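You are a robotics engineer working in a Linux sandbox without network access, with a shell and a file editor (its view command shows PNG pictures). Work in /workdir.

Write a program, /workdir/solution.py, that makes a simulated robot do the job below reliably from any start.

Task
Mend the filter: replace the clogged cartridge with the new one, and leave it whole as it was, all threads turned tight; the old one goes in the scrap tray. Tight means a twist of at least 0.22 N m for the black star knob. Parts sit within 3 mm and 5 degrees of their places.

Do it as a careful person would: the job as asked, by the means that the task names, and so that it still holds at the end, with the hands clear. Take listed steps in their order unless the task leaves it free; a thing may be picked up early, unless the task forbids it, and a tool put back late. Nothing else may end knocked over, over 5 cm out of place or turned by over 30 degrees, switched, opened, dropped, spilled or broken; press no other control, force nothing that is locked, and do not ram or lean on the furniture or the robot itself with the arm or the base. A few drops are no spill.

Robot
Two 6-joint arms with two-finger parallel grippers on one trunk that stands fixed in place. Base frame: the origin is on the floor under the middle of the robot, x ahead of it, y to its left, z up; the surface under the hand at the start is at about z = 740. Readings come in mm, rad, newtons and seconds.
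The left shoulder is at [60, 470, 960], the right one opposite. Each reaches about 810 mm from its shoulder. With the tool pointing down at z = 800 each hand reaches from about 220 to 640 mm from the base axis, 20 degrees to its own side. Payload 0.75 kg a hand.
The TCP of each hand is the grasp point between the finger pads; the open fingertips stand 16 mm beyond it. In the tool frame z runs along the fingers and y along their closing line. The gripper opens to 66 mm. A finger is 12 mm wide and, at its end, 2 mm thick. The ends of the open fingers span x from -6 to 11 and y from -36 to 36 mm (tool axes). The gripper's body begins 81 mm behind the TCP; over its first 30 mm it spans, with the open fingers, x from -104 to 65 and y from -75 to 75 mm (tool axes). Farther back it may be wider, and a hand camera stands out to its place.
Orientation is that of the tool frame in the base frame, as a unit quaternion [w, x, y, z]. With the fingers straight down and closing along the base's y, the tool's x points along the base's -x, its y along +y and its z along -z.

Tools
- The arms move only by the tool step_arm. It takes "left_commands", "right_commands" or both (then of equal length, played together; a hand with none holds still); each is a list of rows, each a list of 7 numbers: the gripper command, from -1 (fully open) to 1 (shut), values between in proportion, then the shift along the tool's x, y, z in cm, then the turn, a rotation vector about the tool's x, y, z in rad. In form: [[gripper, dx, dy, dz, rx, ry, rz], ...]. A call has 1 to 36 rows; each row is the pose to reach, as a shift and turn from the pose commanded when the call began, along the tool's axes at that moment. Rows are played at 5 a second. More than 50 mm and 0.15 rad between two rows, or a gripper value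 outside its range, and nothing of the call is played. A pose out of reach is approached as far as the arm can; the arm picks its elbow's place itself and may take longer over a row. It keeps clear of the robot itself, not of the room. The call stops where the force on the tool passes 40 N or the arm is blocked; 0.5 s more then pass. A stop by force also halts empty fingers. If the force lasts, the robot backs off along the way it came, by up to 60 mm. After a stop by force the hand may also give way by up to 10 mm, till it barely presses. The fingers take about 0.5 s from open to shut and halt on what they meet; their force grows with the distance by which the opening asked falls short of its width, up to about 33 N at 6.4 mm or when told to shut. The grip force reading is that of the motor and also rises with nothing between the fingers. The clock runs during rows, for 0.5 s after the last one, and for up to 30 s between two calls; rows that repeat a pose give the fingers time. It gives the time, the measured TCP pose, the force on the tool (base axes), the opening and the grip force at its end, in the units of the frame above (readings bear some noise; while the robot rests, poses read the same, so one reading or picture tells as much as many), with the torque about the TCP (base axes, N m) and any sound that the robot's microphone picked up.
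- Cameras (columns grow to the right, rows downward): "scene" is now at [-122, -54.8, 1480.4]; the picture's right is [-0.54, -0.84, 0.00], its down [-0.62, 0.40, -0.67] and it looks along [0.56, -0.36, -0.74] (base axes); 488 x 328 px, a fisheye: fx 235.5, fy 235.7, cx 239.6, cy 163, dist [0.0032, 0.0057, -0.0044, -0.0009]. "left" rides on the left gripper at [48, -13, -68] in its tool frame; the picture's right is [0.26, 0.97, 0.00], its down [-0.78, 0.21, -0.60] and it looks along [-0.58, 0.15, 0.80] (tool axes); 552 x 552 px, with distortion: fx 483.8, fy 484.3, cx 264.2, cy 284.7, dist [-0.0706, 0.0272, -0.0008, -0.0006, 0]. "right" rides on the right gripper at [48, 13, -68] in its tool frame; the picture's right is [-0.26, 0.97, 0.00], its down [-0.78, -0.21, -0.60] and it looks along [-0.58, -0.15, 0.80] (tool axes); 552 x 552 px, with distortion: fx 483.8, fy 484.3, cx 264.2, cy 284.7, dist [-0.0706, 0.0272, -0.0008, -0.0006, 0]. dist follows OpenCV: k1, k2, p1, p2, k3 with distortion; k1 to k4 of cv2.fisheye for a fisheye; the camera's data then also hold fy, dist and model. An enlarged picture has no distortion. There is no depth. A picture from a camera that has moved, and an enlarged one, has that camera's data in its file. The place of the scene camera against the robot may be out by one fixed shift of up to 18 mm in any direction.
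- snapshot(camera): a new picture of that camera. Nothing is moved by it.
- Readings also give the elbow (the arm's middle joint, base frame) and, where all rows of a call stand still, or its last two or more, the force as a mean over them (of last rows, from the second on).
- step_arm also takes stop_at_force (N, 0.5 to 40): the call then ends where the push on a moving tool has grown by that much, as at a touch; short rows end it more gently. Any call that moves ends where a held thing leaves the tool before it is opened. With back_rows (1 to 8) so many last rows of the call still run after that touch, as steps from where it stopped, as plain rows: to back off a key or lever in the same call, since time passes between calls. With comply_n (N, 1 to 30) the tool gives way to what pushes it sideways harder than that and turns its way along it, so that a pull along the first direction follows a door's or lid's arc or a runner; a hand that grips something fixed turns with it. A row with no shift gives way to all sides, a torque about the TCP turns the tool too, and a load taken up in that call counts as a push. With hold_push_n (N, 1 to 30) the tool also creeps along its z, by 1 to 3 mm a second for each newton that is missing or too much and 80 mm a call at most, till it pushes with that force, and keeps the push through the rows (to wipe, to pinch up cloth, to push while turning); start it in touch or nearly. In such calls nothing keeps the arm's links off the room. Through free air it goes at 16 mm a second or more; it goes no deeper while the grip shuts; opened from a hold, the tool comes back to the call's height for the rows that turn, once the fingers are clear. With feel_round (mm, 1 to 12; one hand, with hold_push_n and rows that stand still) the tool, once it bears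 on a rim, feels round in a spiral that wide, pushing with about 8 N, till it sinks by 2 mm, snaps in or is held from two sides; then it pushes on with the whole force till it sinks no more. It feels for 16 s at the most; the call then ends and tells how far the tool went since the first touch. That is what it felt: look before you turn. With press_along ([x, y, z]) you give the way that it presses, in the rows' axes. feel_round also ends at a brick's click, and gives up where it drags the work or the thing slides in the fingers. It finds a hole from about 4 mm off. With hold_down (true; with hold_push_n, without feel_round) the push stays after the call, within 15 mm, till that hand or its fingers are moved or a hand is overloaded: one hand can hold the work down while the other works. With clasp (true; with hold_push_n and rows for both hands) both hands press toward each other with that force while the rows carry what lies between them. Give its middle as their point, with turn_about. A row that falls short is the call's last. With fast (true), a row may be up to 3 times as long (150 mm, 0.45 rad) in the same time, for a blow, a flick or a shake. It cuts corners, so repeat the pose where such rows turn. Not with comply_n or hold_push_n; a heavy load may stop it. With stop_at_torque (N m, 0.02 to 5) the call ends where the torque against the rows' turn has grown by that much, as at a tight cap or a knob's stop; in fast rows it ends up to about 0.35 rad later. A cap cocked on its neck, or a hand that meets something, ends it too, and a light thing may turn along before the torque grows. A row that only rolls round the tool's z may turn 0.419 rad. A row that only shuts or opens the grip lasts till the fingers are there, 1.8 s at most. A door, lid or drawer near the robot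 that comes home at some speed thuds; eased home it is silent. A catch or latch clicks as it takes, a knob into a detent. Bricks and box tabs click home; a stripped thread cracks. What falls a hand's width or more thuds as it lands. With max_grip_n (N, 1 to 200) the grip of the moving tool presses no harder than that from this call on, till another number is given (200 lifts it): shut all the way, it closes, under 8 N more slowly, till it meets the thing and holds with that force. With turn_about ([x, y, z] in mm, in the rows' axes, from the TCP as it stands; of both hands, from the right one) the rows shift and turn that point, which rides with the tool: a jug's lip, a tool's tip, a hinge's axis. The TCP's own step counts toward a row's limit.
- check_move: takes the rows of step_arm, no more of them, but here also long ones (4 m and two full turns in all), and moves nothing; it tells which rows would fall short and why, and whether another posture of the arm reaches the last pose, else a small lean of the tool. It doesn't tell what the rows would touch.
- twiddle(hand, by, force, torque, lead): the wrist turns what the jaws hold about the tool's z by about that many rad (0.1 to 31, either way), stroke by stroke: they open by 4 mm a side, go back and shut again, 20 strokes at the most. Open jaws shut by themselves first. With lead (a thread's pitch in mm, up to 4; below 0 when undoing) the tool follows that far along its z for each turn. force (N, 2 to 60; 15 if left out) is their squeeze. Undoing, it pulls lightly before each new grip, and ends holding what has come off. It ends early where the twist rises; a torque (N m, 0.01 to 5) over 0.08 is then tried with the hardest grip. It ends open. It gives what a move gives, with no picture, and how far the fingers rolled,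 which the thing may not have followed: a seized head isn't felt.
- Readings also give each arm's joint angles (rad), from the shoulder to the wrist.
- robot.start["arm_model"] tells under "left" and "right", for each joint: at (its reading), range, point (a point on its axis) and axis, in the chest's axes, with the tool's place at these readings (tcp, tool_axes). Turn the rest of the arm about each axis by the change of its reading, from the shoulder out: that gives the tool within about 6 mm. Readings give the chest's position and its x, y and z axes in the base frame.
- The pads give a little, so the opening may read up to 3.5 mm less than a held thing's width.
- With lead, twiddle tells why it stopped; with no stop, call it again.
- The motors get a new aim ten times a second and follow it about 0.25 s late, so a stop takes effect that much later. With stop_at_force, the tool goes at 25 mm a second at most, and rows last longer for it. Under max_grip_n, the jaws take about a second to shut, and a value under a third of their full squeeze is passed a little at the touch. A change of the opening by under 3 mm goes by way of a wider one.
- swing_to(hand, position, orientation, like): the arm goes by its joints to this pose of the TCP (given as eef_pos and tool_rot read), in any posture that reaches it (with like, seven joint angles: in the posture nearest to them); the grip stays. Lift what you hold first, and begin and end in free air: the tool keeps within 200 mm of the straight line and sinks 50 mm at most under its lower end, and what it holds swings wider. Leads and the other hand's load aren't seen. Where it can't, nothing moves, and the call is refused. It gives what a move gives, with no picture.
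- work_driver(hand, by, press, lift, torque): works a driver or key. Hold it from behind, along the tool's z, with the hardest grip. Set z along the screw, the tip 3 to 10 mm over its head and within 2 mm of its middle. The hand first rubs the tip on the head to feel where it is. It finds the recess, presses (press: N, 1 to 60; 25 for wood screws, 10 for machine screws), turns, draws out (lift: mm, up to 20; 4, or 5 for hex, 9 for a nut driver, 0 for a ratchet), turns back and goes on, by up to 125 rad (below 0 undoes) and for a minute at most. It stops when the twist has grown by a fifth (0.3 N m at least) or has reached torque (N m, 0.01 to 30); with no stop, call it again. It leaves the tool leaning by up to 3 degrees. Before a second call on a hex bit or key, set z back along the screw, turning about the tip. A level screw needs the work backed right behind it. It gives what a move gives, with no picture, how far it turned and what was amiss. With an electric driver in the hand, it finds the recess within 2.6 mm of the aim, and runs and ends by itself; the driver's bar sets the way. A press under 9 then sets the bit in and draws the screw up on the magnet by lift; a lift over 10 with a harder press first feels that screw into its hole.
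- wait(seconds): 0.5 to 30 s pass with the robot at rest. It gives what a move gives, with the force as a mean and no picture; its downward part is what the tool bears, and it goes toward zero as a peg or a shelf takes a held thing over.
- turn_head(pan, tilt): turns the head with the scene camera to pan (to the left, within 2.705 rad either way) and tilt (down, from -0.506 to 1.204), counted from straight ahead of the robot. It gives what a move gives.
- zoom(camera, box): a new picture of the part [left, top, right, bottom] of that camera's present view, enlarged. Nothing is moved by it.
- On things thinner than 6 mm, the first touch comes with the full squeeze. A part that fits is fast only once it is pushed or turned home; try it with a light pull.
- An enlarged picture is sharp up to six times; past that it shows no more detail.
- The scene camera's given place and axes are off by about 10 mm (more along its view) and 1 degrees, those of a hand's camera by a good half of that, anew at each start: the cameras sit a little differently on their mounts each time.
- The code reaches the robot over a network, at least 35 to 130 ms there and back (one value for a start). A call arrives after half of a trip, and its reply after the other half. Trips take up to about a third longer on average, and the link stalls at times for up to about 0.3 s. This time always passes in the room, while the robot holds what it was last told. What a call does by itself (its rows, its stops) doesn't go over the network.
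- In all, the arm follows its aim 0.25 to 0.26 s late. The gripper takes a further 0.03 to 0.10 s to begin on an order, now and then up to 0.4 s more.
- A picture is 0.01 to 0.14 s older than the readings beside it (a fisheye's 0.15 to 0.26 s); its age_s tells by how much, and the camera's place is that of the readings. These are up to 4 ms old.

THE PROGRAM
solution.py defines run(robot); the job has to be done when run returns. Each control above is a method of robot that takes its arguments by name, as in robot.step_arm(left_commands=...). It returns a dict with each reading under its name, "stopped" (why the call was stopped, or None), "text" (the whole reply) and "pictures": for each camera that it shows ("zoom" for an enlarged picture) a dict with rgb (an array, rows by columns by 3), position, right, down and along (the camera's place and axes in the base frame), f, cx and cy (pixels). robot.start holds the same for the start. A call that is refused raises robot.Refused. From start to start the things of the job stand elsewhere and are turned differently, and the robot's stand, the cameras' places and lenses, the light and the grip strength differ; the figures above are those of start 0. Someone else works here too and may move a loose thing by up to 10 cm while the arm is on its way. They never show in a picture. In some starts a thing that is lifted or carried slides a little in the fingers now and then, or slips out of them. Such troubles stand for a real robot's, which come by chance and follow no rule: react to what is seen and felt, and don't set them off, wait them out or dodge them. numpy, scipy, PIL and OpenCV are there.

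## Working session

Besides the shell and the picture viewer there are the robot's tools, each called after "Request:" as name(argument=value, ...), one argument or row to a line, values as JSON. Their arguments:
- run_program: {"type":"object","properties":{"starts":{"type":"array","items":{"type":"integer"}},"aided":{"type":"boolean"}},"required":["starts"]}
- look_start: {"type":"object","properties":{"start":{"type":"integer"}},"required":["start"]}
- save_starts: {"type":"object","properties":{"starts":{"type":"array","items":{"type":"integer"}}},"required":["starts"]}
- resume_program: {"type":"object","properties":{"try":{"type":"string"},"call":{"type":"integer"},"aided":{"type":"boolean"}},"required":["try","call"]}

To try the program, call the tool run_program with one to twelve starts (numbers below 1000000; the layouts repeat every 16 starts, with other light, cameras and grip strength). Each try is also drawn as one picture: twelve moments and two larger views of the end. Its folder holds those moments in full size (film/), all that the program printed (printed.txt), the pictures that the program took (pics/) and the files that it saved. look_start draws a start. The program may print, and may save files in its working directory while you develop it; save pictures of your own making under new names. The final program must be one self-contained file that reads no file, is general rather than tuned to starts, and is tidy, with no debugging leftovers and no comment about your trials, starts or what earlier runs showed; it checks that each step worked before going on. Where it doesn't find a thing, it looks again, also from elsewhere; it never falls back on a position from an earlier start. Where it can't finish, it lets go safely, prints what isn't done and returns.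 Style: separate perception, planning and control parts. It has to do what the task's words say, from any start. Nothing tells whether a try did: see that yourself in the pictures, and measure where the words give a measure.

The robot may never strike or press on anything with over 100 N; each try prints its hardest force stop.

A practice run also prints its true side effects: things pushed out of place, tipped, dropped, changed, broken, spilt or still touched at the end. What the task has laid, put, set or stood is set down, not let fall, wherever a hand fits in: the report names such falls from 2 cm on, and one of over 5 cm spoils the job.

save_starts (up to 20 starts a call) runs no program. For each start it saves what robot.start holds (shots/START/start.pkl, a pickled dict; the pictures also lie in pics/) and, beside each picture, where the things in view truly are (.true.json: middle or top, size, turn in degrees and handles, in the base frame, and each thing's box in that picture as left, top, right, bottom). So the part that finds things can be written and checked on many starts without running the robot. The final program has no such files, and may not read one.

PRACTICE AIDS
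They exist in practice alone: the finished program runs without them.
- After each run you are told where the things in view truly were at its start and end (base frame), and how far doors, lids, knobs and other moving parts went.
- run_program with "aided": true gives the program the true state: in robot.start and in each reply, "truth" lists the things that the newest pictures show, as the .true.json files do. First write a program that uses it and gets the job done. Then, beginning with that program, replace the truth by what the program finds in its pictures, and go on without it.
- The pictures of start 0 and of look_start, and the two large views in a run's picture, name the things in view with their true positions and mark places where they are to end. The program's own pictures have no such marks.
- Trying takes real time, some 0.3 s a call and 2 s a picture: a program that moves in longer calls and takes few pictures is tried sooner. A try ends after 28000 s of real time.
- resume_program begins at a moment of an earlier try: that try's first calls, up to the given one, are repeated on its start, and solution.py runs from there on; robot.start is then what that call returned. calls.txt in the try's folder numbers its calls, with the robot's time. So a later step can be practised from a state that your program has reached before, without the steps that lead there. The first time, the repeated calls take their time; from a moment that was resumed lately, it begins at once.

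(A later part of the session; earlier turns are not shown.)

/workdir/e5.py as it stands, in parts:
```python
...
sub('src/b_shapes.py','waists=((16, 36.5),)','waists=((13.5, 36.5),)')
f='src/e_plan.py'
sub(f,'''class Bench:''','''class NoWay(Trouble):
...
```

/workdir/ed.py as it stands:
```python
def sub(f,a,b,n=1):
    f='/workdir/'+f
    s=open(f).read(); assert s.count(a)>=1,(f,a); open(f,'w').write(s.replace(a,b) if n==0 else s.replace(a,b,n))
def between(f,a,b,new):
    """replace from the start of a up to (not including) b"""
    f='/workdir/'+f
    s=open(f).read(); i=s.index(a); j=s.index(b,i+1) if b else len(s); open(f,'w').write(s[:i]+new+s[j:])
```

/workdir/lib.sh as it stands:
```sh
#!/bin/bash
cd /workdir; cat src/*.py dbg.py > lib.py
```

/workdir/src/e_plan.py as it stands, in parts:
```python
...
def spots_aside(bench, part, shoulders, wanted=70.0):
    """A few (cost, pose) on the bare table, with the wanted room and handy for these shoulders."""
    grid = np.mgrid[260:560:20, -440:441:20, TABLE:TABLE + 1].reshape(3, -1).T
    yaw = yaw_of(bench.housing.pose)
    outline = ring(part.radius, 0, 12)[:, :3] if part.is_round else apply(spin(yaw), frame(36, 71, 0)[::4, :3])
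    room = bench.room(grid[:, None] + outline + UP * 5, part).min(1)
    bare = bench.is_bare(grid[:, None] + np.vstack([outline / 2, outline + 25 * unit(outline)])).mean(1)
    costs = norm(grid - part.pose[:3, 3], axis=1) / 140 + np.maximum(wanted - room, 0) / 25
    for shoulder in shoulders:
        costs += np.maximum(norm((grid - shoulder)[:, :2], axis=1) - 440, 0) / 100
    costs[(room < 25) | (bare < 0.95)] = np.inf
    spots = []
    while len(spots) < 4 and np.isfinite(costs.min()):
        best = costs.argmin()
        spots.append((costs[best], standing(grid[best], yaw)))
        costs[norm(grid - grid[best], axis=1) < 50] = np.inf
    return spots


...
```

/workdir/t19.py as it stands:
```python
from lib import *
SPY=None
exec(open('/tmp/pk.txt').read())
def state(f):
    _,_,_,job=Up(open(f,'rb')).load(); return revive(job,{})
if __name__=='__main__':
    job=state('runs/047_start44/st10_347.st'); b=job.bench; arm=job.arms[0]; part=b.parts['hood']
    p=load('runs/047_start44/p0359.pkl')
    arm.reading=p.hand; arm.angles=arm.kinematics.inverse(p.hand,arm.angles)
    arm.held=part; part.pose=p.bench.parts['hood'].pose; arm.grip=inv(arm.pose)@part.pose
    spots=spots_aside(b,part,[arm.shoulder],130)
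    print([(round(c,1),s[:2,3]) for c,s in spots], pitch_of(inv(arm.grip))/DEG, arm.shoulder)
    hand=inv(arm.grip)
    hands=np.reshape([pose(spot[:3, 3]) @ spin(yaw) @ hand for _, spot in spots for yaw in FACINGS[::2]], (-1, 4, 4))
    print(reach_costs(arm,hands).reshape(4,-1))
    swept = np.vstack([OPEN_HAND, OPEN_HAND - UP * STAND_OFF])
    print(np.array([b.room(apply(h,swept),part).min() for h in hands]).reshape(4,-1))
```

```bash
cd /workdir; cat src/b_shapes.py; cat src/d_finding.py
```

```text
# =====================================================================================
# Perception: models of the parts
# =====================================================================================


def line(start, end, count):
    """A curve is an array of rows: a point and its tangent."""
    start, end = np.array(start, float), np.array(end, float)
    points = start + (np.arange(count)[:, None] + 0.5) / count * (end - start)
    return np.c_[points, np.tile(unit(end - start), (count, 1))]


def ring(radius, z, count, x=0.0, y=0.0):
    angle = np.arange(count) * 2 * np.pi / count
    cos, sin, one = np.cos(angle), np.sin(angle), np.ones(count)
    return np.c_[x + radius * cos, y + radius * sin, z * one, -sin, cos, 0 * one]


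def star(middle, depth, z, count):
    """A five-lobed outline whose radius swings by depth about middle."""
    angle = np.arange(count) * 2 * np.pi / count
    radius, slope = middle + depth * np.cos(5 * angle), -5 * depth * np.sin(5 * angle)
    outward, onward = ring(1, 0, count)[:, :3], ring(1, 0, count)[:, 3:]
    return np.c_[outward * radius[:, None] + UP * z, unit(outward * slope[:, None] + onward * radius[:, None])]


def frame(half_x, half_y, z, rounding=0.0):
    """The straight sides of a rectangle."""
    corners = np.array([(-half_x, -half_y, z), (half_x, -half_y, z), (half_x, half_y, z), (-half_x, half_y, z)])
    return np.vstack([line(a + rounding * unit(b - a), b - rounding * unit(b - a), int(norm(b - a) / 5))
                      for a, b in zip(corners, np.roll(corners, -1, 0))])


class Shape:
    """The edges that a thing shows, and the boxes and upright drums that hide what lies behind it.

    A box is (low corner, high corner); a drum is (x, y, radius, bottom, top, number of points
    on each of its side outlines). With wire, the curves are not edges but bright wires that thick.
    """

    def __init__(self, curves=(), boxes=(), drums=(), wire=0.0):
        self.wire = wire
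        self.curves = np.vstack([np.zeros((0, 6)), *curves])
        self.boxes = np.reshape(boxes, (-1, 2, 3)).astype(float)
        self.drums = np.reshape(drums, (-1, 6)).astype(float)

    def __add__(self, other):
        return Shape([self.curves, other.curves], np.r_[self.boxes, other.boxes], np.r_[self.drums, other.drums],
                     self.wire)

    def at(self, x=0.0, y=0.0, z=0.0):
        return Shape([self.curves + [x, y, z, 0, 0, 0]], self.boxes + [x, y, z], self.drums + [x, y, 0, z, z, 0])

    def outline(self, eye):
        curves = [self.curves]
        for x, y, radius, bottom, top, count in self.drums[self.drums[:, 5] > 0]:
            towards = np.arctan2(eye[1] - y, eye[0] - x)
            aside = np.arccos(min(radius / max(np.hypot(eye[0] - x, eye[1] - y), 1e-6), 1.0))
            for side in (-1, 1):
                foot = [x, y, 0] + radius * heading(towards + side * aside)
                curves.append(line(*[foot + UP * (bottom + 1), foot + UP * (top - 1)][::side], int(count)))
        return np.vstack(curves)

    @cached_property
    def hulls(self):
        """For each solid, points whose convex hull it is."""
        corners = np.mgrid[:2, :2, :2].reshape(3, -1).T
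        return ([low + corners * (high - low) for low, high in self.boxes]
                + [np.r_[ring(radius, bottom, 16, x, y), ring(radius, top, 16, x, y)][:, :3]
                   for x, y, radius, bottom, top, _ in self.drums])

    @cached_property
    def corners(self):
        return np.vstack(self.hulls)

    def distance(self, points):
        """How far each point lies outside the solids."""
        beyond = [np.maximum(low - points, points - high) for low, high in self.boxes]
        beyond += [np.stack([norm(points[..., :2] - (x, y), axis=-1) - radius, bottom - points[..., 2],
                             points[..., 2] - top], -1) for x, y, radius, bottom, top, _ in self.drums]
        return np.min([norm(np.maximum(b, 0), axis=-1) + np.minimum(b.max(-1), 0) for b in beyond], 0)

    def hides(self, points, eye, slack=0.4):
        rays = points - eye
        rays[np.abs(rays) < 1e-9] = 1e-9
        spans = []
        for low, high in self.boxes:
            a, b = (low + slack - eye) / rays, (high - slack - eye) / rays
            spans.append((np.minimum(a, b).max(1), np.maximum(a, b).min(1)))
        for x, y, radius, bottom, top, _ in self.drums:
            offset = eye[:2] - (x, y)
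            square, middle = (rays[:, :2] ** 2).sum(1), -rays[:, :2] @ offset
            half = np.sqrt(np.maximum(middle ** 2 - square * (offset @ offset - (radius - slack) ** 2), 0))
            a, b = (bottom + slack - eye[2]) / rays[:, 2], (top - slack - eye[2]) / rays[:, 2]
            spans.append((np.maximum((middle - half) / square, np.minimum(a, b)),
                          np.minimum((middle + half) / square, np.maximum(a, b))))
        hidden = np.zeros(len(points), bool)
        for enter, leave in spans:
            hidden |= (enter < leave) & (enter < 1) & (leave > 0)
        return hidden


# Each thing's frame lies in the middle of its foot, and its long side runs along its y.
STUD_Y = 58.0
HOUSING = Shape(
    [frame(54.6, 84.9, 7.2), frame(54.6, 84.9, 0.0), frame(39.2, 73.0, 69.8), frame(39.2, 73.0, 59.8),
     *(ring(5.3, 8.1, 8, x, y) for x in (-46.1, 46.1) for y in (-76.2, 76.2)),
     ring(31.2, 70.0, 30), *(ring(3.0, 96.0, 8, 0, y) for y in (-STUD_Y, STUD_Y))],
    [((-54.6, -84.9, 0), (54.6, 84.9, 7.2)), ((-39.2, -73, 59.8), (39.2, 73, 69.8)), ((-14, -78, 26), (14, 78, 54))],
    [(0, 0, 37.1, 8, 59, 6), *((0, y, 3.8, 71, 95, 4) for y in (-STUD_Y, STUD_Y))])
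HOOD = Shape(
    [frame(35.3, 70.3, 8.0), ring(31.5, 8.0, 30), ring(10.0, 86.0, 20),
     *(ring(4.5, 8.0, 10, 0, y) for y in (-STUD_Y, STUD_Y))],
    [((-35.3, -70.3, 0), (35.3, 70.3, 8))],
    [(0, 0, 31.5, 9, 57, 10), (0, 0, 22.0, 56, 64, 0), (0, 0, 11.8, 66, 85, 5)])
KNOB = Shape([ring(9.2, 23.2, 24), ring(4.1, 23.2, 12)], (), [(0, 0, 20.0, 9, 23, 0), (0, 0, 9.0, 0, 9, 0)])
SPRING = Shape([ring(9.8, 20.8, 48), ring(9.8, 1.2, 64)], (), [(0, 0, 10.0, 0, 21, 0)], wire=2.0)
PLATE = Shape([ring(19.0, 12.0, 36), ring(19.0, 8.0, 36), ring(6.4, 28.0, 14)], (),
              [(0, 0, 19.0, 8, 12, 0), (0, 0, 7.5, 12, 27, 4), (0, 0, 7.5, 0, 8, 0)])
CARTRIDGE = Shape([ring(24.7, 84.7, 48), ring(25.0, 81.0, 30), ring(9.9, 85.0, 20), ring(25.0, 0.3, 40)], (),
                  [(0, 0, 24.9, 0.2, 4, 0), (0, 0, 23.6, 4, 81, 14), (0, 0, 24.9, 80.9, 84.8, 0)])
TRAY = Shape((), [((-55, -75, 0), (55, 75, 4)), ((-55, -75, 0), (-52, 75, 30)), ((52, -75, 0), (55, 75, 30)),
                  ((-55, -75, 0), (55, -72, 30)), ((-55, 72, 0), (55, 75, 30))])
# The edges that tell how a part lies when it may have fallen over.
WHOLE_HOOD = HOOD + Shape([frame(35.3, 70.3, 0.0), ring(28.5, 0.0, 30),
                           *(ring(4.5, 0.0, 10, 0, y) for y in (-STUD_Y, STUD_Y))])
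WHOLE_KNOB = Shape(
    [KNOB.curves, ring(9.2, 0.0, 24), ring(4.5, 0.0, 12), ring(9.1, 8.9, 24), star(18.0, 1.5, 20.0, 45),
     star(17.0, 1.5, 9.3, 45)], (),
    [(0, 0, 9.1, 0, 9, 3), (0, 0, 15.3, 9, 23, 0), *((x, y, 6.0, 9.3, 20, 2) for x, y in ring(13.6, 0, 5)[:, :2])])
WHOLE_SPRING = Shape([ring(9.8, z, 24) for z in np.linspace(1.2, 20.8, 5)], (), [(0, 0, 9.7, 1.5, 20.5, 0)], wire=2.0)
WHOLE_PLATE = PLATE + Shape([ring(7.0, 0.0, 14)], (), [(0, 0, 7.5, 0, 8, 2)])
WHOLE_CARTRIDGE = CARTRIDGE + Shape([ring(25.0, 4.0, 30), ring(9.9, 0.0, 20)])
KNOB_TIGHT = 78.0
CLOSED_FILTER = HOUSING + HOOD.at(z=70) + KNOB.at(0, STUD_Y, KNOB_TIGHT) + KNOB.at(0, -STUD_Y, KNOB_TIGHT)
TRAY_FLOOR = 4.0
# The leaflet's frame lies in the middle of its front foot; it leans back along x.
LEAFLET = Shape((), [((0.36 * z, -225, 0), (193 - 0.36 * z, 225, z + 27)) for z in range(0, 265, 27)])
ROBOT_PLATE = Shape((), [((-100, -600, TABLE), (195, 600, 828))])


@dataclass(eq=False)
class Thing:
    """Something on the table; doubt tells how well its place is known."""
    name: str
    shape: Shape
    pose: np.ndarray = None
    doubt: float = 0.0


@dataclass(eq=False)
class Part(Thing):
    """A part of the filter. Heights count from the part's foot, except entry and seat."""
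    radius: float = 0.0      # of its footprint
    height: float = 0.0
    grip: float = 0.0        # height of the grasp point
    width: float = 0.0       # the opening while it is held
    opening: float = 0.0     # the opening with which it is approached
    weight: float = 0.0
    entry: float = 0.0       # height over the table at which its foot meets the guide on the way in
    seat: float = 0.0        # height over the table at which its foot then comes to rest
    play: float = 0.0        # how far off the middle the guide still catches it
    aside: float = 0.0       # its place along the filter
    is_round: bool = True
    whole: Shape = None      # its edges from all sides
    spins: tuple = (0,)      # turns about its axis, in degrees, in which those differ
    tint: str = ""           # the colour by which it is known
    tinted: tuple = ()       # the drums that have this colour
    rests: tuple = ()        # ranges of tilt, in degrees, in which it can be let go on the table
    reversible: bool = False
    waists: tuple = ()       # (height, width) at which it can be taken when it has fallen

    def middle(self):
        return apply(self.pose, UP * self.height / 2)

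    def size(self):
        return np.hypot(2 * self.radius, self.height)


def filter_parts():
    cartridge = dict(radius=25, height=85, grip=78, width=48, opening=66, weight=1, entry=56, seat=16, play=3.5,
                     whole=WHOLE_CARTRIDGE, tinted=[(0, 0, 23.6, 4, 81, 0)], reversible=True,
                     rests=((0, 12), (85, 95)), waists=((68, 47),))
    knob = dict(radius=20, height=23, grip=25, width=36.5, opening=50, weight=0.3, entry=96, seat=85.5, play=2.2,
                whole=WHOLE_KNOB, spins=range(0, 72, 18), tint="brass",
                tinted=[(0, 0, 9.0, 0, 9, 0), (0, 0, 9.2, 23, 23.2, 0)],
                rests=((0, 15), (35, 55), (80, 103), (170, 180)), waists=((13.5, 36.5),))
    return {
        "old": Part("clogged cartridge", CARTRIDGE, tint="brown", **cartridge),
        "new": Part("new cartridge", CARTRIDGE, tint="pale", **cartridge),
        "plate": Part("pressure plate", PLATE, radius=19, height=28, grip=32, width=13.5, opening=32, weight=0.1,
                      entry=101, seat=93, play=3.2, whole=WHOLE_PLATE, tint="blue", tinted=PLATE.drums,
                      rests=((0, 15), (30, 52), (115, 138), (170, 180)), waists=((10, 37), (21, 13.5))),
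        "spring": Part("spring", SPRING, radius=12, height=22, grip=22.5, width=21.4, opening=38, weight=0.1,
                       entry=121, seat=105, play=2.5, whole=WHOLE_SPRING, tint="coils",
                       tinted=[(0, 0, 11, 0, 22, 0)], reversible=True, rests=((0, 18), (80, 100)),
                       waists=((11, 21.4),)),
        "hood": Part("hood", HOOD, radius=79, height=86, grip=84, width=23.2, opening=42, weight=3,
                     entry=96, seat=70, play=1.5, is_round=False, whole=WHOLE_HOOD, spins=range(0, 180, 15),
                     rests=((0, 35), (120, 135)), waists=((77, 23.2),)),
        "left knob": Part("left knob", KNOB, aside=STUD_Y, **knob),
        "right knob": Part("right knob", KNOB, aside=-STUD_Y, **knob),
    }


def finger_outline(width):
    """Edges of both fingers in the tool frame, as the hand's camera sees them."""
    curves = []
    for side in (-1, 1):
        corners = np.array([(13.8, 13.45, -10), (8.7, 1.86, 16), (8.7, 0, 16), (-1.1, -0.1, 16), (-17.9, 4.6, -30)])
        a, b, c, d, e = (corners + [0, width / 2, 0]) * [1, side, 1]
        curves += [line(*ends[::side], count) for ends, count in (((a, b), 20), ((c, d), 8), ((d, e), 25))]
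    return np.vstack(curves)


def finger_hull(width, side):
    """Points whose convex hull holds one finger."""
    corners = np.array([(8.7, 0, 16), (8.7, 1.9, 16), (-1.1, 0, 16), (-1.1, 1.9, 16), (19, 25, -35), (19, 45, -40),
                        (19, 3, -35), (-21.5, 5.5, -40), (-21.5, 40, -40)])
    return (corners + [0, width / 2, 0]) * [1, side, 1]


# =====================================================================================
# Perception: finding things on the table
# =====================================================================================


def colours(picture):
    """Brightness, and how much greener than red and than blue each pixel is."""
    red, green, blue = np.moveaxis(cv2.GaussianBlur(picture.tones, (0, 0), 0.8), 2, 0)
    total = red + green + blue
    return total, (green - red) / total, (green - blue) / total


def table_mask(picture):
    """The pixels that show the bare green table, and its brightness."""
    total, over_red, over_blue = colours(picture)
    greenish = (over_red > 0.03) & (np.abs(over_blue) < 0.03) & (total > 0.9)
    if greenish.sum() < 500:
        return np.zeros_like(greenish), np.median(total)
    light, red, blue = (np.median(channel[greenish]) for channel in (total, over_red, over_blue))
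    alike = np.hypot((over_red / red - 1) / 0.4, (over_blue - blue) / 0.016) < 1
    return alike & (total > 0.6 * light) & (total < 1.25 * light), light


def work_area(picture, near=150.0, far=720.0):
    """The pixels of the table's level from near to far ahead of the robot."""
    return picture.silhouettes([Thing("table", Shape((), [((near, -560, TABLE), (far, 560, TABLE))]), np.eye(4))], 0)


def blobs(mask, least):
    """The pixels of each patch of the mask, the largest patch first."""
    count, labels, stats, _ = cv2.connectedComponentsWithStats(mask.astype(np.uint8), connectivity=4)
    order = sorted(range(1, count), key=lambda label: -stats[label, cv2.CC_STAT_AREA])
    return [np.argwhere(labels == label)[:, ::-1].astype(float) for label in order
            if stats[label, cv2.CC_STAT_AREA] >= least]


def cleaned(mask, gaps=3):
    """The mask with its gaps closed and its specks removed."""
    closed = cv2.morphologyEx(mask.astype(np.uint8), cv2.MORPH_CLOSE, np.ones((gaps, gaps), np.uint8))
    return cv2.morphologyEx(closed, cv2.MORPH_OPEN, np.ones((3, 3), np.uint8)) > 0


def sight(picture, shape, where, doubt, others=(), tries=4):
    """Fit the shape near a pose in the base frame; gives its pose there and the fit."""
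    view = inv(picture.camera)
    fit = search(picture, shape, view @ where, doubt, [(thing.shape, view @ thing.pose) for thing in others], tries)
    return picture.camera @ fit.placed, fit


def find_filter(picture):
    """The closed filter's pose as the picture gives it, starting from the brass middles of its knobs."""
    _, over_red, over_blue = colours(picture)
    brass = (over_blue > 0.035) & (over_red > -0.08) & (over_red < 0.02) & work_area(picture)
    spots = [picture.on_level(blob.mean(0), TABLE + KNOB_TIGHT + 23)[0] for blob in blobs(brass, 4)[:12]]
    sightings = []
    for a, b in combinations(spots, 2):
        if abs(norm(a - b) - 2 * STUD_Y) < 14:
            guess = standing((a + b) / 2, wrap(np.arctan2(*(a - b)[1::-1]) - np.pi / 2, np.pi))
            sightings.append(sight(picture, CLOSED_FILTER, guess, spread(10, 6, 10, 1, 1, 3)))
    where, fit = max(sightings, key=lambda sighting: sighting[1].merit(), default=(None, Fit(None)))
    return where if fit.merit() > 0.45 else None


def find_tray(picture):
    _, over_red, _ = colours(picture)
    for blob in blobs(cleaned(over_red < -0.06) & work_area(picture), 300)[:2]:
        middle, sides, angle = cv2.minAreaRect(picture.on_level(blob, TABLE + 20)[:, :2].astype(np.float32))
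        if 120 < max(sides) < 200:
            yaw = wrap((angle + 90 * (sides[0] > sides[1])) * DEG, np.pi)
            return standing(middle, yaw)
    return None


def has_left(picture, tray):
    """Whether bare table shows where the tray should be, or the tray shows elsewhere."""
    block = Thing(tray.name, Shape((), [(tray.shape.corners.min(0), tray.shape.corners.max(0))]), tray.pose)
    core, itself, rim, near = (picture.silhouettes([block], margin) for margin in (-14, 0, 14, 60))
    red = cleaned(colours(picture)[1] < -0.06) & near & ~rim
    return (table_mask(picture)[0] & core).sum() + sum(map(len, blobs(red, 50))) > 0.03 * itself.sum()


def find_leaflet(picture, housing, others):
    """The pose of the leaflet behind the housing, from the line in which its paper meets the table."""
    table, light = table_mask(picture)
    area = work_area(picture, housing.pose[0, 3], housing.pose[0, 3] + 370) & ~picture.silhouettes(others, 10)
    paper = ~table & (colours(picture)[0] > 0.9 * light) & area
    for blob in blobs(cleaned(paper, 7), 300)[:1]:
        lowest = np.array([(column, blob[blob[:, 0] == column, 1].max()) for column in np.unique(blob[:, 0])])
        foot = picture.on_level(lowest, TABLE)
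        normals = np.array([heading(yaw * DEG) for yaw in range(-45, 46)])
        levels = normals @ foot.T
        support = (np.abs(levels[:, :, None] - levels[:, None]) < 4).sum(2)
        best, point = np.unravel_index(support.argmax(), support.shape)
        line_pose = standing(foot[point], np.arctan2(normals[best, 1], normals[best, 0]))
        behind, along, _ = apply(inv(line_pose), picture.on_level(blob, TABLE)).T
        along = along[np.abs(behind) < 70]
        if np.ptp(along) > 200:
            return line_pose @ shift(y=(along.min() + along.max()) / 2)
    return None


def tint_mask(picture, part, scale):
    """The pixels that have the part's own colour; scale is about how many pixels make a mm."""
    total, over_red, over_blue = colours(picture)
    table, light = table_mask(picture)
    if part.tint == "coils":
        disc = cv2.getStructuringElement(cv2.MORPH_ELLIPSE, (int(2 * scale) * 2 + 1,) * 2)
        high, low = (cv2.morphologyEx(total, kind, disc) for kind in (cv2.MORPH_CLOSE, cv2.MORPH_OPEN))
        busy = cv2.dilate((high - low > 0.055 * light).astype(np.uint8), np.ones((3, 3), np.uint8))
        cv2.drawContours(busy, [hole for hole in cv2.findContours(busy, cv2.RETR_LIST, cv2.CHAIN_APPROX_NONE)[0]
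                                if cv2.contourArea(hole) < (20 * scale) ** 2], -1, 1, cv2.FILLED)
        return cv2.erode(cv2.morphologyEx(busy, cv2.MORPH_OPEN, disc, iterations=2), np.ones((3, 3), np.uint8)) > 0
    return {"brass": (over_blue > 0.06) & (over_red > -0.08),
            "blue": (over_blue < -0.06) & (total > 0.45 * light),
            "brown": (over_blue > 0.02) & (over_red < -0.02) & (total < 0.62 * light),
            "pale": ~table & (over_blue > -0.02) & (over_red > -0.01) & (total > 0.45 * light),
            "": np.zeros_like(table)}[part.tint]


def clues(picture, part, bench):
    """Places of patches that may be the part, the likeliest first."""
    eye = picture.camera[:3, 3]
    known = picture.silhouettes(bench.things(part), 5)
    usable = work_area(picture) & ~picture.covered
    strange = cleaned(~table_mask(picture)[0] & ~known & usable)
    tinted = cleaned(tint_mask(picture, part, picture.focal[0] / (1.15 * (eye[2] - TABLE))) & usable)
    tinted &= ~picture.silhouettes([other for other in bench.parts.values() if other in bench.things(part)], 2)
    usual = 2 * min(part.radius, part.height / 1.5) * part.height
    found = []
    for blob in blobs(strange, 12)[:12] + blobs(tinted, 6)[:12]:
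        column, row = blob.astype(int).T
        ray = eye + picture.rays(blob.mean(0)) * np.arange(40, 1400, 2)[:, None]
        place = ray[np.argmax(np.minimum(bench.room(ray, part), ray[:, 2] - TABLE) < 0.4 * part.height)]
        size = len(blob) * (norm(place - eye) / picture.focal[0]) ** 2 / usual
        if 0.03 < size < 4 and TABLE < place[2] < TABLE + 135:
            doubts = abs(np.log(size)) + 1.5 * known[row, column].mean() - min(10 * tinted[row, column].mean(), 1.5)
            found.append((doubts + (place[2] - TABLE) / 60, place))
    places = []
    for _, place in sorted(found, key=lambda entry: entry[0]):
        if all(norm(place - other) > part.size() / 2 for other in places):
            places.append(place)
    return places


def attitudes(part):
    """Turns about the part's middle that cover the ways in which it can lie."""
    tilts = np.linspace(0, np.pi, 3 if part.whole.wire else 15)
    for tilt in tilts[:len(tilts) // 2 + 1] if part.reversible else tilts:
        for way in np.linspace(0, 2 * np.pi, int(26 * np.sin(tilt)) + 1, endpoint=False):
            for angle in part.spins:
                yield pose(rotation=turn(heading(way) * tilt)) @ spin(angle * DEG) @ shift(z=-part.height / 2)


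class Scrutiny:
    """Tells how a part lies near a place in a picture, whichever way up it is."""

    def __init__(self, picture, part, place, bench):
        self.picture, self.part, self.place, self.bench = picture, part, place, bench
        self.view = inv(picture.camera)
        scale = picture.focal[0] / norm(place - picture.camera[:3, 3])
        self.small = picture.shrunk(min(80 / (scale * part.size()), 1))
        self.others = [(thing.shape, self.view @ thing.pose) for thing in bench.things(part)]
        self.tinted, self.table = tint_mask(picture, part, scale), table_mask(picture)[0]
        self.known = picture.silhouettes(bench.things(part), 3)

    def coarse(self, placed, reach):
        """The best shift of the outline within so many pixels of the small picture: its score and the new pose."""
        small, shape = self.small, self.part.whole
        curves = visible_edges(small, shape, placed, ())[0]
        if len(curves) < 20:
            return 0.0, placed
        shifts = np.mgrid[-12:13, -12:13].reshape(2, -1).T * reach / 12
        pixels, normals = small.trace(curves[::1 + len(curves) // 100], placed)
        scores = (small.stripes if shape.wire else small.match)(pixels, normals, shifts)
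        step = shifts[scores.argmax()] * apply(placed, UP * self.part.height / 2)[2] / small.focal
        return scores.max() * min(len(curves) / 80, 1) ** 0.3, shift(*step) @ placed

    def colour_agreement(self, where):
        """How well the part at this pose covers the pixels that have its colour, and those that are not table."""
        picture, part = self.picture, self.part
        level = apply(inv(where), picture.camera[:3, 3])[2]
        solids = [(hull, 1) for hull in part.whole.hulls] + [(hull, 2) for hull in Shape(drums=part.tinted).hulls]
        painted = np.zeros(self.table.shape, np.uint8)
        for hull, value in sorted(solids, key=lambda solid: -round(abs(solid[0][:, 2].mean() - level), 2)):
            picture.paint(painted, apply(where, hull), value)
        painted[picture.covered] = 0
        body = painted > 0
        around = picture.silhouettes([Thing(part.name, part.whole, where)], 6) & ~picture.covered
        # The grey caps of a cartridge may look as pale as its paper.
        pairs = [(painted == 2, self.tinted & ((painted != 1) | (part.tint != "pale")))] if part.tint else []
        if not part.whole.wire:
            around &= ~self.known
            pairs.append((body, ~self.table))
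        slack = 0.05 * body.sum() + 1
        agreement = np.prod([((due & seen).sum() + slack) / ((due | seen & around).sum() + slack)
                             for due, seen in pairs])
        if part.tint in ("pale", "") and norm(gap(where, self.bench.seat_of(part))[:3]) > 6:
            # Pale and grey pixels prove little in front of other things.
            agreement *= min(0.3 + 2 * (body & ~self.known).sum() / (body.sum() + 1), 1)
        return agreement

    def rate(self, where, sigma):
        """Fit the part to within about sigma (mm) of a pose; gives the merit and the new pose."""
        picture, part, placed = self.picture, self.part, self.view @ where
        if part.whole.wire:
            score, placed = self.coarse(placed, 3 * sigma)
            merit = min(1.5 * score, 1)
        else:
            to_middle = adjoint(shift(z=part.height / 2))
            doubt = to_middle @ spread(*[sigma] * 3, *[2 * sigma] * 3) @ to_middle.T
            start = refine(self.small, part.whole, placed, placed, doubt, self.others, (4, 3, 2)).placed
            fit = refine(picture, part.whole, start, placed, doubt, self.others, (5, 3, 2, 2))
            merit, placed = fit.merit(), fit.placed
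        where = picture.camera @ placed
        shown = len(visible_edges(picture, part.whole, placed, self.others)[0])
        afloat = max(abs(self.bench.gap_under(part, where)) - 5, 0)
        return merit * min(shown / 60, 1) * self.colour_agreement(where) ** 0.7 / (1 + (afloat / 10) ** 2), where

    def follow(self, where):
        """Like rate, for a pose that may be some way off in the picture."""
        shifted = self.picture.camera @ self.coarse(self.view @ where, 24)[1]
        return best_first([self.rate(where, 3), self.rate(shifted, 3)])[0]

    def candidates(self):
        """A few (merit, pose) that differ from each other, the best first."""
        part, eye = self.part, self.picture.camera[:3, 3]
        body, ray, ground = part.whole.corners, self.place - eye, self.bench.ground(self.place, part)
        coarse = []
        for attitude in attitudes(part):
            middle = eye + ray * (ground - apply(attitude, body)[:, 2].min() - eye[2]) / ray[2]
            coarse.append(self.coarse(self.view @ pose(middle) @ attitude, 36))
        starts = [self.picture.camera @ placed for _, placed in best_first(coarse)[:30]]
        if norm((self.bench.seat_of(part)[:3, 3] - self.place)[:2]) < part.size():
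            starts += [self.bench.seat_of(part) @ spin(angle * DEG) for angle in part.spins]
        kept = []
        for merit, where in best_first(self.rate(start, 4) for start in starts):
            if all(where[:3, 2] @ other[:3, 2] < 0.95 or norm(gap(where, other)[:3]) > 8 for _, other in kept):
                kept.append((merit, where))
        return kept[:4]


def best_first(rated):
    return sorted(rated, key=lambda entry: -entry[0])


def agree_on(scrutinies, candidates):
    """The candidate that all pictures bear out best: its mean merit, and its pose as the last picture has it."""
    ratings = [[scrutiny.rate(where, 2.5) for scrutiny in scrutinies] for _, where in candidates]
    return best_first((np.mean([merit for merit, _ in rating]), rating[-1][1]) for rating in ratings)[0]
```

```bash
cd /workdir; export OMP_NUM_THREADS=1 OPENBLAS_NUM_THREADS=1
python - <<'E'
from ed import *
sub('src/e_plan.py','''        costs += np.maximum(norm((grid - shoulder)[:, :2], axis=1) - 440, 0) / 100
''','''        reach = norm((grid - shoulder)[:, :2], axis=1)
        costs += np.maximum(reach - 440, 0) / 100 + np.maximum(reach - 610, 0) / 10
''')
E
./lib.sh; python t19.py; cat runs/047_start34/log.txt | tail -90; cat dbg.py
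```

```text
[(np.float64(14.5), array([ 300., -160.])), (np.float64(15.7), array([520., -40.])), (np.float64(20.3), array([ 520., -100.])), (np.float64(21.1), array([ 300., -220.]))] -16.73898521629024 [ 55.9 467.4 958.1]
[[inf inf inf inf inf inf inf inf inf inf inf inf inf inf inf inf inf inf inf inf inf inf inf inf]
 [inf inf inf inf inf inf inf inf inf inf inf inf inf inf inf inf inf inf inf inf inf inf inf inf]
 [inf inf inf inf inf inf inf inf inf inf inf inf inf inf inf inf inf inf inf inf inf inf inf inf]
 [inf inf inf inf inf inf inf inf inf inf inf inf inf inf inf inf inf inf inf inf inf inf inf inf]]
[[ 43.3  40.6  41.8  41.3  37.2  32.7  43.   43.1  43.5  42.2  39.8  39.3  39.3  39.3  39.3  39.3  40.3  48.1  50.8  56.2  63.7  65.3  63.4  61.3]
 [ -1.7  -9.1  -9.1  -7.7   7.6  29.   36.3   8.6  19.2  28.1  29.9  16.1  20.7  32.8  39.2  41.5  46.1  49.   32.8   6.2  -2.8 -12.4 -12.1  -2.4]
 [ 10.7  -0.7  -3.    4.1  20.1  39.2  35.6  40.3  45.3  49.8  38.2  38.5  43.4  52.6  49.7  52.2  57.6  60.7  44.   18.7  -0.   -1.   -2.4   0.7]
 [ 73.3  64.1  57.   51.3  49.4  46.6  43.   43.1  43.5  42.2  39.8  39.3  39.3  39.3  39.3  39.3  40.3  54.7  58.2  57.2  59.3  64.6  70.4  73.3]]
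 418 1114    settle [-0.2 -1.1 -1.3] err [-0.2 -0.1  0.7] tilt 0
 419 1114    grip 0.40/126/4 0.89/123/1 [ 0. -0.  0. -0. -0.  0.] w 23.1 err [-0.2 -0.2 -0.3] tilt 0
 419 1114    loc 0.55/20/0 -
 423 1122    settle [-0.5 -1.3 -1.6] err [-0.4 -0.4 -0.1] tilt 1
 424 1125    push 1.0 miss [-0.8 -0.6 -5.8] F [ 0.7  3.2 -3.1] err [-0.   0.1  0.2] tilt 0
 425 1127    push 1.5 miss [-0.  -1.   0.9] F [2.4 4.3 5.1] err [ 0.   0.1 -0.1] tilt 0
 429 1133    loc 0.78/208/17 [ 0.   0.3 -0.   0.  -0.   0. ]
 429 1133    spot hood 0.87/119/0 [315.   20.9  69.9] hand [ 0.2  0.3 43.8] err [-0.   0.3 -0.1] tilt 0
 429 1133 STEP 11 screw on the right knob
 429 1133   approach right knob right cost 0.9 pitch 0 facing 68 -> [314.9 -36.4 825.5] 82
 431 1138    loc 0.64/174/7 [ 0.1  0.  -0.2  0.  -0.  -0. ]
 431 1138    spot right knob 1.00/36/0 [ 281.  -138.4    0.1] hand [ 2.  -1.8 46.2] err [-0.9  0.  -0.4] tilt 0
 434 1143    loc 0.68/59/2 [-0.   0.1  0.1  0.  -0.   0. ]
 434 1143    spot right knob 1.00/36/0 [ 281.3 -138.5   -0.3] hand [ 0.7 -0.1  0.7] err [-0.7 -0.  -0.8] tilt 0
 435 1145   grasped 37.1 err [-1.7 -1.  -0.8] tilt 1
 437 1149    STOP stopped in row 9 (right hand): the held thing left the tool; the commanded pose is now the measured one
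 437 1149 SAYS Trying again: the right knob slipped out of the fingers.
 442 1159    loc 0.82/177/1 [ 0.   0.  -0.1  0.   0.   0. ]
 444 1171   examine [ 274.7 -135.4  749. ] 0.74 [ 272.  -134.4  751. ] tilt 1
 444 1171   found right knob 0.92/37/1 [ 272.  -134.4  739.5] err [-1. -0. -1.] tilt 0
 444 1171 SAYS  found right knob [ -43. -156.   11.] tilt 0 err [-1. -0. -1.] tilt 0
 444 1171   approach right knob right cost 1.0 pitch 0 facing 75 -> [314.9 -36.4 825.5] 82
 446 1179    loc 0.67/220/4 0.75/220/0 [-0.   0.  -0.1  0.1 -0.  -0. ]
 446 1179    spot right knob 1.00/36/0 [ 272.7 -135.3   -0.1] hand [-0.9 -0.7 45.9] err [-0.3 -0.8 -0.6] tilt 0
 449 1184    loc 0.72/109/2 [-0.1  0.   0.1  0.  -0.   0. ]
 449 1184    spot right knob 1.00/36/0 [ 272.5 -135.3   -0.1] hand [-0.3 -0.5  0.9] err [-0.5 -0.8 -0.6] tilt 0
 450 1186   grasped 36.9 err [-0.5 -0.8 -0.6] tilt 0
 453 1191    grip 0.25/36/17 0.94/36/1 [-0.2 -0.1 -0.4  0.  -0.4 -0. ] w 36.7 err [-0.3  0.2  0.6] tilt 0
 453 1191    loc 0.71/174/4 [-0.   0.   0.1 -0.  -0.   0. ]
 454 1194    settle [ 0.6 -0.7 -0.2] err [-0.5  0.2  0.3] tilt 1
 455 1194    grip 0.25/36/0 0.94/36/1 [-0.  -0.   0.  -0.  -0.1 -0. ] w 36.7 err [-0.5  0.2  0.3] tilt 1
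 455 1194    loc 0.64/169/5 [ 0.  0.  0. -0. -0.  0.]
 459 1201    settle [-0.6  0.9 -1.2] err [ 0.3 -0.1  0.8] tilt 1
 460 1204    push 1.0 miss [-0.1 -0.1 -3.8] F [1.6 1.9 1.2] err [-0.2 -0.2  0.7] tilt 0
 461 1205    push 1.5 miss [-0.2 -0.2  1.8] F [-1.4 -1.6 -2.6] err [-0.2 -0.2  0.8] tilt 0
 465 1211    loc 0.79/267/7 [-0.   0.1  0.1 -0.  -0.  -0. ]
 465 1211    spot right knob 1.00/36/0 [314.7 -36.8  86.3] hand [-2.   1.  49.6] err [-0.3 -0.4  0.8] tilt 0
 465 1211   approach right knob right cost 1.0 pitch 0 facing 90
 467 1215    loc 0.76/256/5 [-0.   0.   0.1 -0.  -0.  -0. ]
 467 1215    spot right knob 1.00/36/0 [314.8 -37.   86.4] hand [-0.1  0.2 44.1] err [-0.2 -0.6  0.9] tilt 0
 470 1219    spot right knob 0.55/185/2 0.94/36/0 [314.7 -37.   86. ] hand [-0.4 -1.8 -3.1] err [-0.3 -0.6  0.5] tilt 0
 472 1221    loc 0.55/181/1 [ 0. -0. -0. -0. -0.  0.]
 472 1221    spot right knob 1.00/36/0 [314.7 -37.   86.1] hand [ 0.7 -0.2  0.1] err [-0.3 -0.6  0.6] tilt 0
 477 1257    loc 0.62/160/5 [ 0.1  0.2  0.4 -0.1 -0.   0.1]
 477 1257    spot right knob 0.89/36/0 [314.9 -36.8  84.9] hand [ 0.3  0.3 -0.7] err [-0.1 -0.4  1.4] tilt 0
 481 1264    settle [1.1 1.6 1.9] None
 485 1297    loc 0.57/162/3 [ 0.1  0.   0.  -0.   0.   0. ]
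 485 1297    spot right knob 0.83/36/1 [314.8 -36.9  83. ] hand [-0.3  1.   1.5] err [-0.1 -0.5  1.5] tilt 0
 490 1333    loc 0.65/162/3 [-0. -0.  0. -0.  0.  0.]
 490 1333    spot right knob 0.86/36/0 [315.1 -36.9  80.9] hand [-0.2  1.3  1. ] err [ 0.1 -0.5  1.4] tilt 0
 493 1348    STOP stopped in row 5 (right hand): the torque grew by the amount asked; the commanded pose is now the measured one
 495 1349    loc 0.55/125/2 [-0.  0. -0.  0. -0. -0.]
 495 1349    spot right knob 0.94/36/1 [315.  -36.8  78.6] hand [0.5 1.3 2.5] err [ 0.1 -0.4  0.1] tilt 0
 504 1361   twist 0.5 [(-140.0, 740.0), (76.0, 818.0)]
 504 1361 SAYS The right knob is tight: its twist reads 0.50 N m.
 506 1366 STEP 12 screw on the left knob
 506 1366   approach left knob left cost 0.9 pitch 0 facing -60 -> [315.1  79.6 825.5] -82
 509 1376    spot left knob 0.00/0/0 0.92/36/13 [451.9  97.   -0.3] hand [ 4.4  1.1 43.8] err [ 0.9 -1.6 -0.8] tilt 0
 512 1380    spot left knob 0.00/0/0 0.64/36/0 [451.7  97.1   0.1] hand [-0.7 -2.3 -3.6] err [ 0.8 -1.5 -0.4] tilt 0
 517 1388    spot left knob 0.00/0/0 0.69/36/1 [451.6  97.4   0.5] hand [-0.5 -0.9  1.1] err [ 0.6 -1.2  0. ] tilt 0
 520 1393   grasped 36.4 err [ 1.6 -0.2  0. ] tilt 0
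 523 1398    grip 0.36/36/9 0.78/36/1 [ 0.5 -0.1  0.   0.2 -1.8 -0. ] w 36.4 err [0.3 0.  0.8] tilt 1
 523 1398    loc 0.72/141/8 [ 0.1  0.  -0.2  0.   0.   0. ]
 526 1403    settle [ 0.6 -0.4 -0.3] err [-0.3 -0.4  0.2] tilt 2
 527 1403    grip 0.28/36/8 0.75/36/1 [ 0.2 -0.1 -0.3  0.1  0.4  0. ] w 36.4 err [-0.5 -0.1  0.5] tilt 2
 527 1403    loc 0.78/134/2 [ 0.  -0.1 -0.1 -0.  -0.   0. ]
 529 1407    settle [-0.3 -0.5 -0.9] err [-0.2  0.6  0.1] tilt 1
 530 1410    push 1.0 miss [-0.4  0.1 -3.1] F [ 2.  -2.2 -1.2] err [-0.3  0.1  0.4] tilt 2
 531 1412    push 1.5 miss [-0.   0.3  1.4] F [-3.1  4.3 -2.2] err [0.1 0.3 0.4] tilt 0
 535 1417    loc 0.72/240/2 0.78/240/0 [ 0.  0. -0.  0. -0.  0.]
 535 1417    spot left knob 0.86/36/1 [314.7  80.1  86.8] hand [-2.1 -1.5 38.8] err [-0.3  0.5  1.3] tilt 0
 535 1417   approach left knob left cost 0.8 pitch 0 facing -90
 537 1420    loc 0.68/225/1 0.82/224/0 [-0.3  1.4  0.1 -0.5 -0.1 -0. ]
 537 1420    spot left knob 0.86/36/1 [314.7  81.1  86.6] hand [-2.  -0.5 42.7] err [-0.3  1.5  1.1] tilt 0
 540 1425    loc 0.77/151/3 [-0.  -0.2 -0.3 -0.1 -0.  -0. ]
 540 1425    spot left knob 0.81/36/0 [314.6  81.5  86.6] hand [-0.9 -0.3 -2.4] err [-0.4  1.9  1.1] tilt 0
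 544 1432    settle [ 1.5 -2.2  1.5] None
 552 1474    loc 0.70/93/5 [ 0.   0.1 -0.2 -0.2 -0.   0.1]
 552 1474    spot left knob 0.69/36/1 [314.5  81.1  83.7] hand [-0.3 -1.3  1.3] err [-0.5  1.5  0.2] tilt 0
 557 1509    loc 0.83/94/3 [-0.1 -0.1  0.  -0.1 -0.  -0. ]
 557 1509    spot left knob 0.75/36/1 [314.5  81.1  81.3] hand [-0.1 -3.6  0.7] err [-0.4  1.6 -0.2] tilt 0
 564 1548    loc 0.81/91/2 [ 0.   0.1  0.  -0.  -0.   0. ]
 564 1548    spot left knob 0.78/36/1 [314.5  81.1  79.4] hand [ 0.6 -2.1  0.6] err [-0.5  1.5 -0.1] tilt 0
 567 1565    STOP stopped in row 11 (left hand): the torque grew by the amount asked; the commanded pose is now the measured one
 569 1566    loc 0.79/127/2 [-0.1 -0.1 -0.  -0.   0.  -0. ]
 569 1566    spot left knob 0.81/36/1 [314.7  81.4  78.8] hand [ 0.6 -3.4  0.7] err [-0.3  1.8  0.3] tilt 0
 584 1584   twist 0.47 [(138.0, 818.0), (76.0, 818.0)]
 584 1584 SAYS The left knob is tight: its twist reads 0.47 N m.
 586 1588 STEP 13 clear the hands
 587 1593 DONE

import pickle, time, traceback
np.set_printoptions(precision=1,suppress=True,linewidth=200)
DD=np.r_[1,1,1,57.3,57.3,57.3]
def overlay(pic,items,name,k=1):
    im=cv2.resize((255*(pic.rgb[:,:,::-1]/255.)**0.7).astype(np.uint8),None,fx=k,fy=k,interpolation=cv2.INTER_CUBIC)
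    for shape,where in items:
        others=[(s,inv(pic.camera)@w) for s,w in items if w is not where]
        if len(shape.curves):
          for u in visible_edges(pic,shape,inv(pic.camera)@where,others)[1]: cv2.circle(im,tuple(np.round(((u+.5)*k-.5)*16).astype(int)),14,(0,255,255),-1,cv2.LINE_AA,4)
    cv2.imwrite(name if name.endswith('jpg') else name+'.png',im)
def unkeep(f):
    d=pickle.load(open(f,'rb')); p=Picture.__new__(Picture); p.__dict__.update(d); p._nearness=p._grain=None; p._blurred={}
    p.tones=cv2.GaussianBlur(np.sqrt(p.rgb.astype(np.float32)/255+0.004),(0,0),0.8); return p
def load(f):
    d=pickle.load(open(f,'rb')); d['rgb']=cv2.imdecode(d.pop('png'),1); p=Picture.__new__(Picture); p.__dict__.update(d); p._nearness=p._grain=None; p._blurred={}
    p.tones=cv2.GaussianBlur(np.sqrt(p.rgb.astype(np.float32)/255+0.004),(0,0),0.8); p.covered=np.zeros(p.rgb.shape[:2],bool)
    if 'mount' in d: p.cover_fingers(p.mount,p.width)
    p.bench=Bench(); names=dict(d['things'])
    for t in [p.bench.housing,p.bench.tray,p.bench.leaflet,*p.bench.parts.values()]: t.pose=names.get(t.name)
    return p
def crop(p,point,half=70,k=2,marks=()):
    u=p.pixels_of(np.array(point,float)); M=np.float32([[k,0,k*(half-u[0])],[0,k,k*(half-u[1])]])
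    im=cv2.warpAffine((255*(p.rgb[:,:,::-1]/255.)**0.7).astype(np.uint8),M,(2*half*k,2*half*k),flags=cv2.INTER_CUBIC)
    for m in marks: cv2.circle(im,tuple(np.round((M@[*m,1])*16).astype(int)),12,(0,255,255),-1,cv2.LINE_AA,4)
    return im
def sheet(ims,cols,name):
    ims=list(ims); ims+=[ims[0]*0]*(-len(ims)%cols); cv2.imwrite(name,np.vstack([np.hstack(ims[i:i+cols]) for i in range(0,len(ims),cols)]))
```

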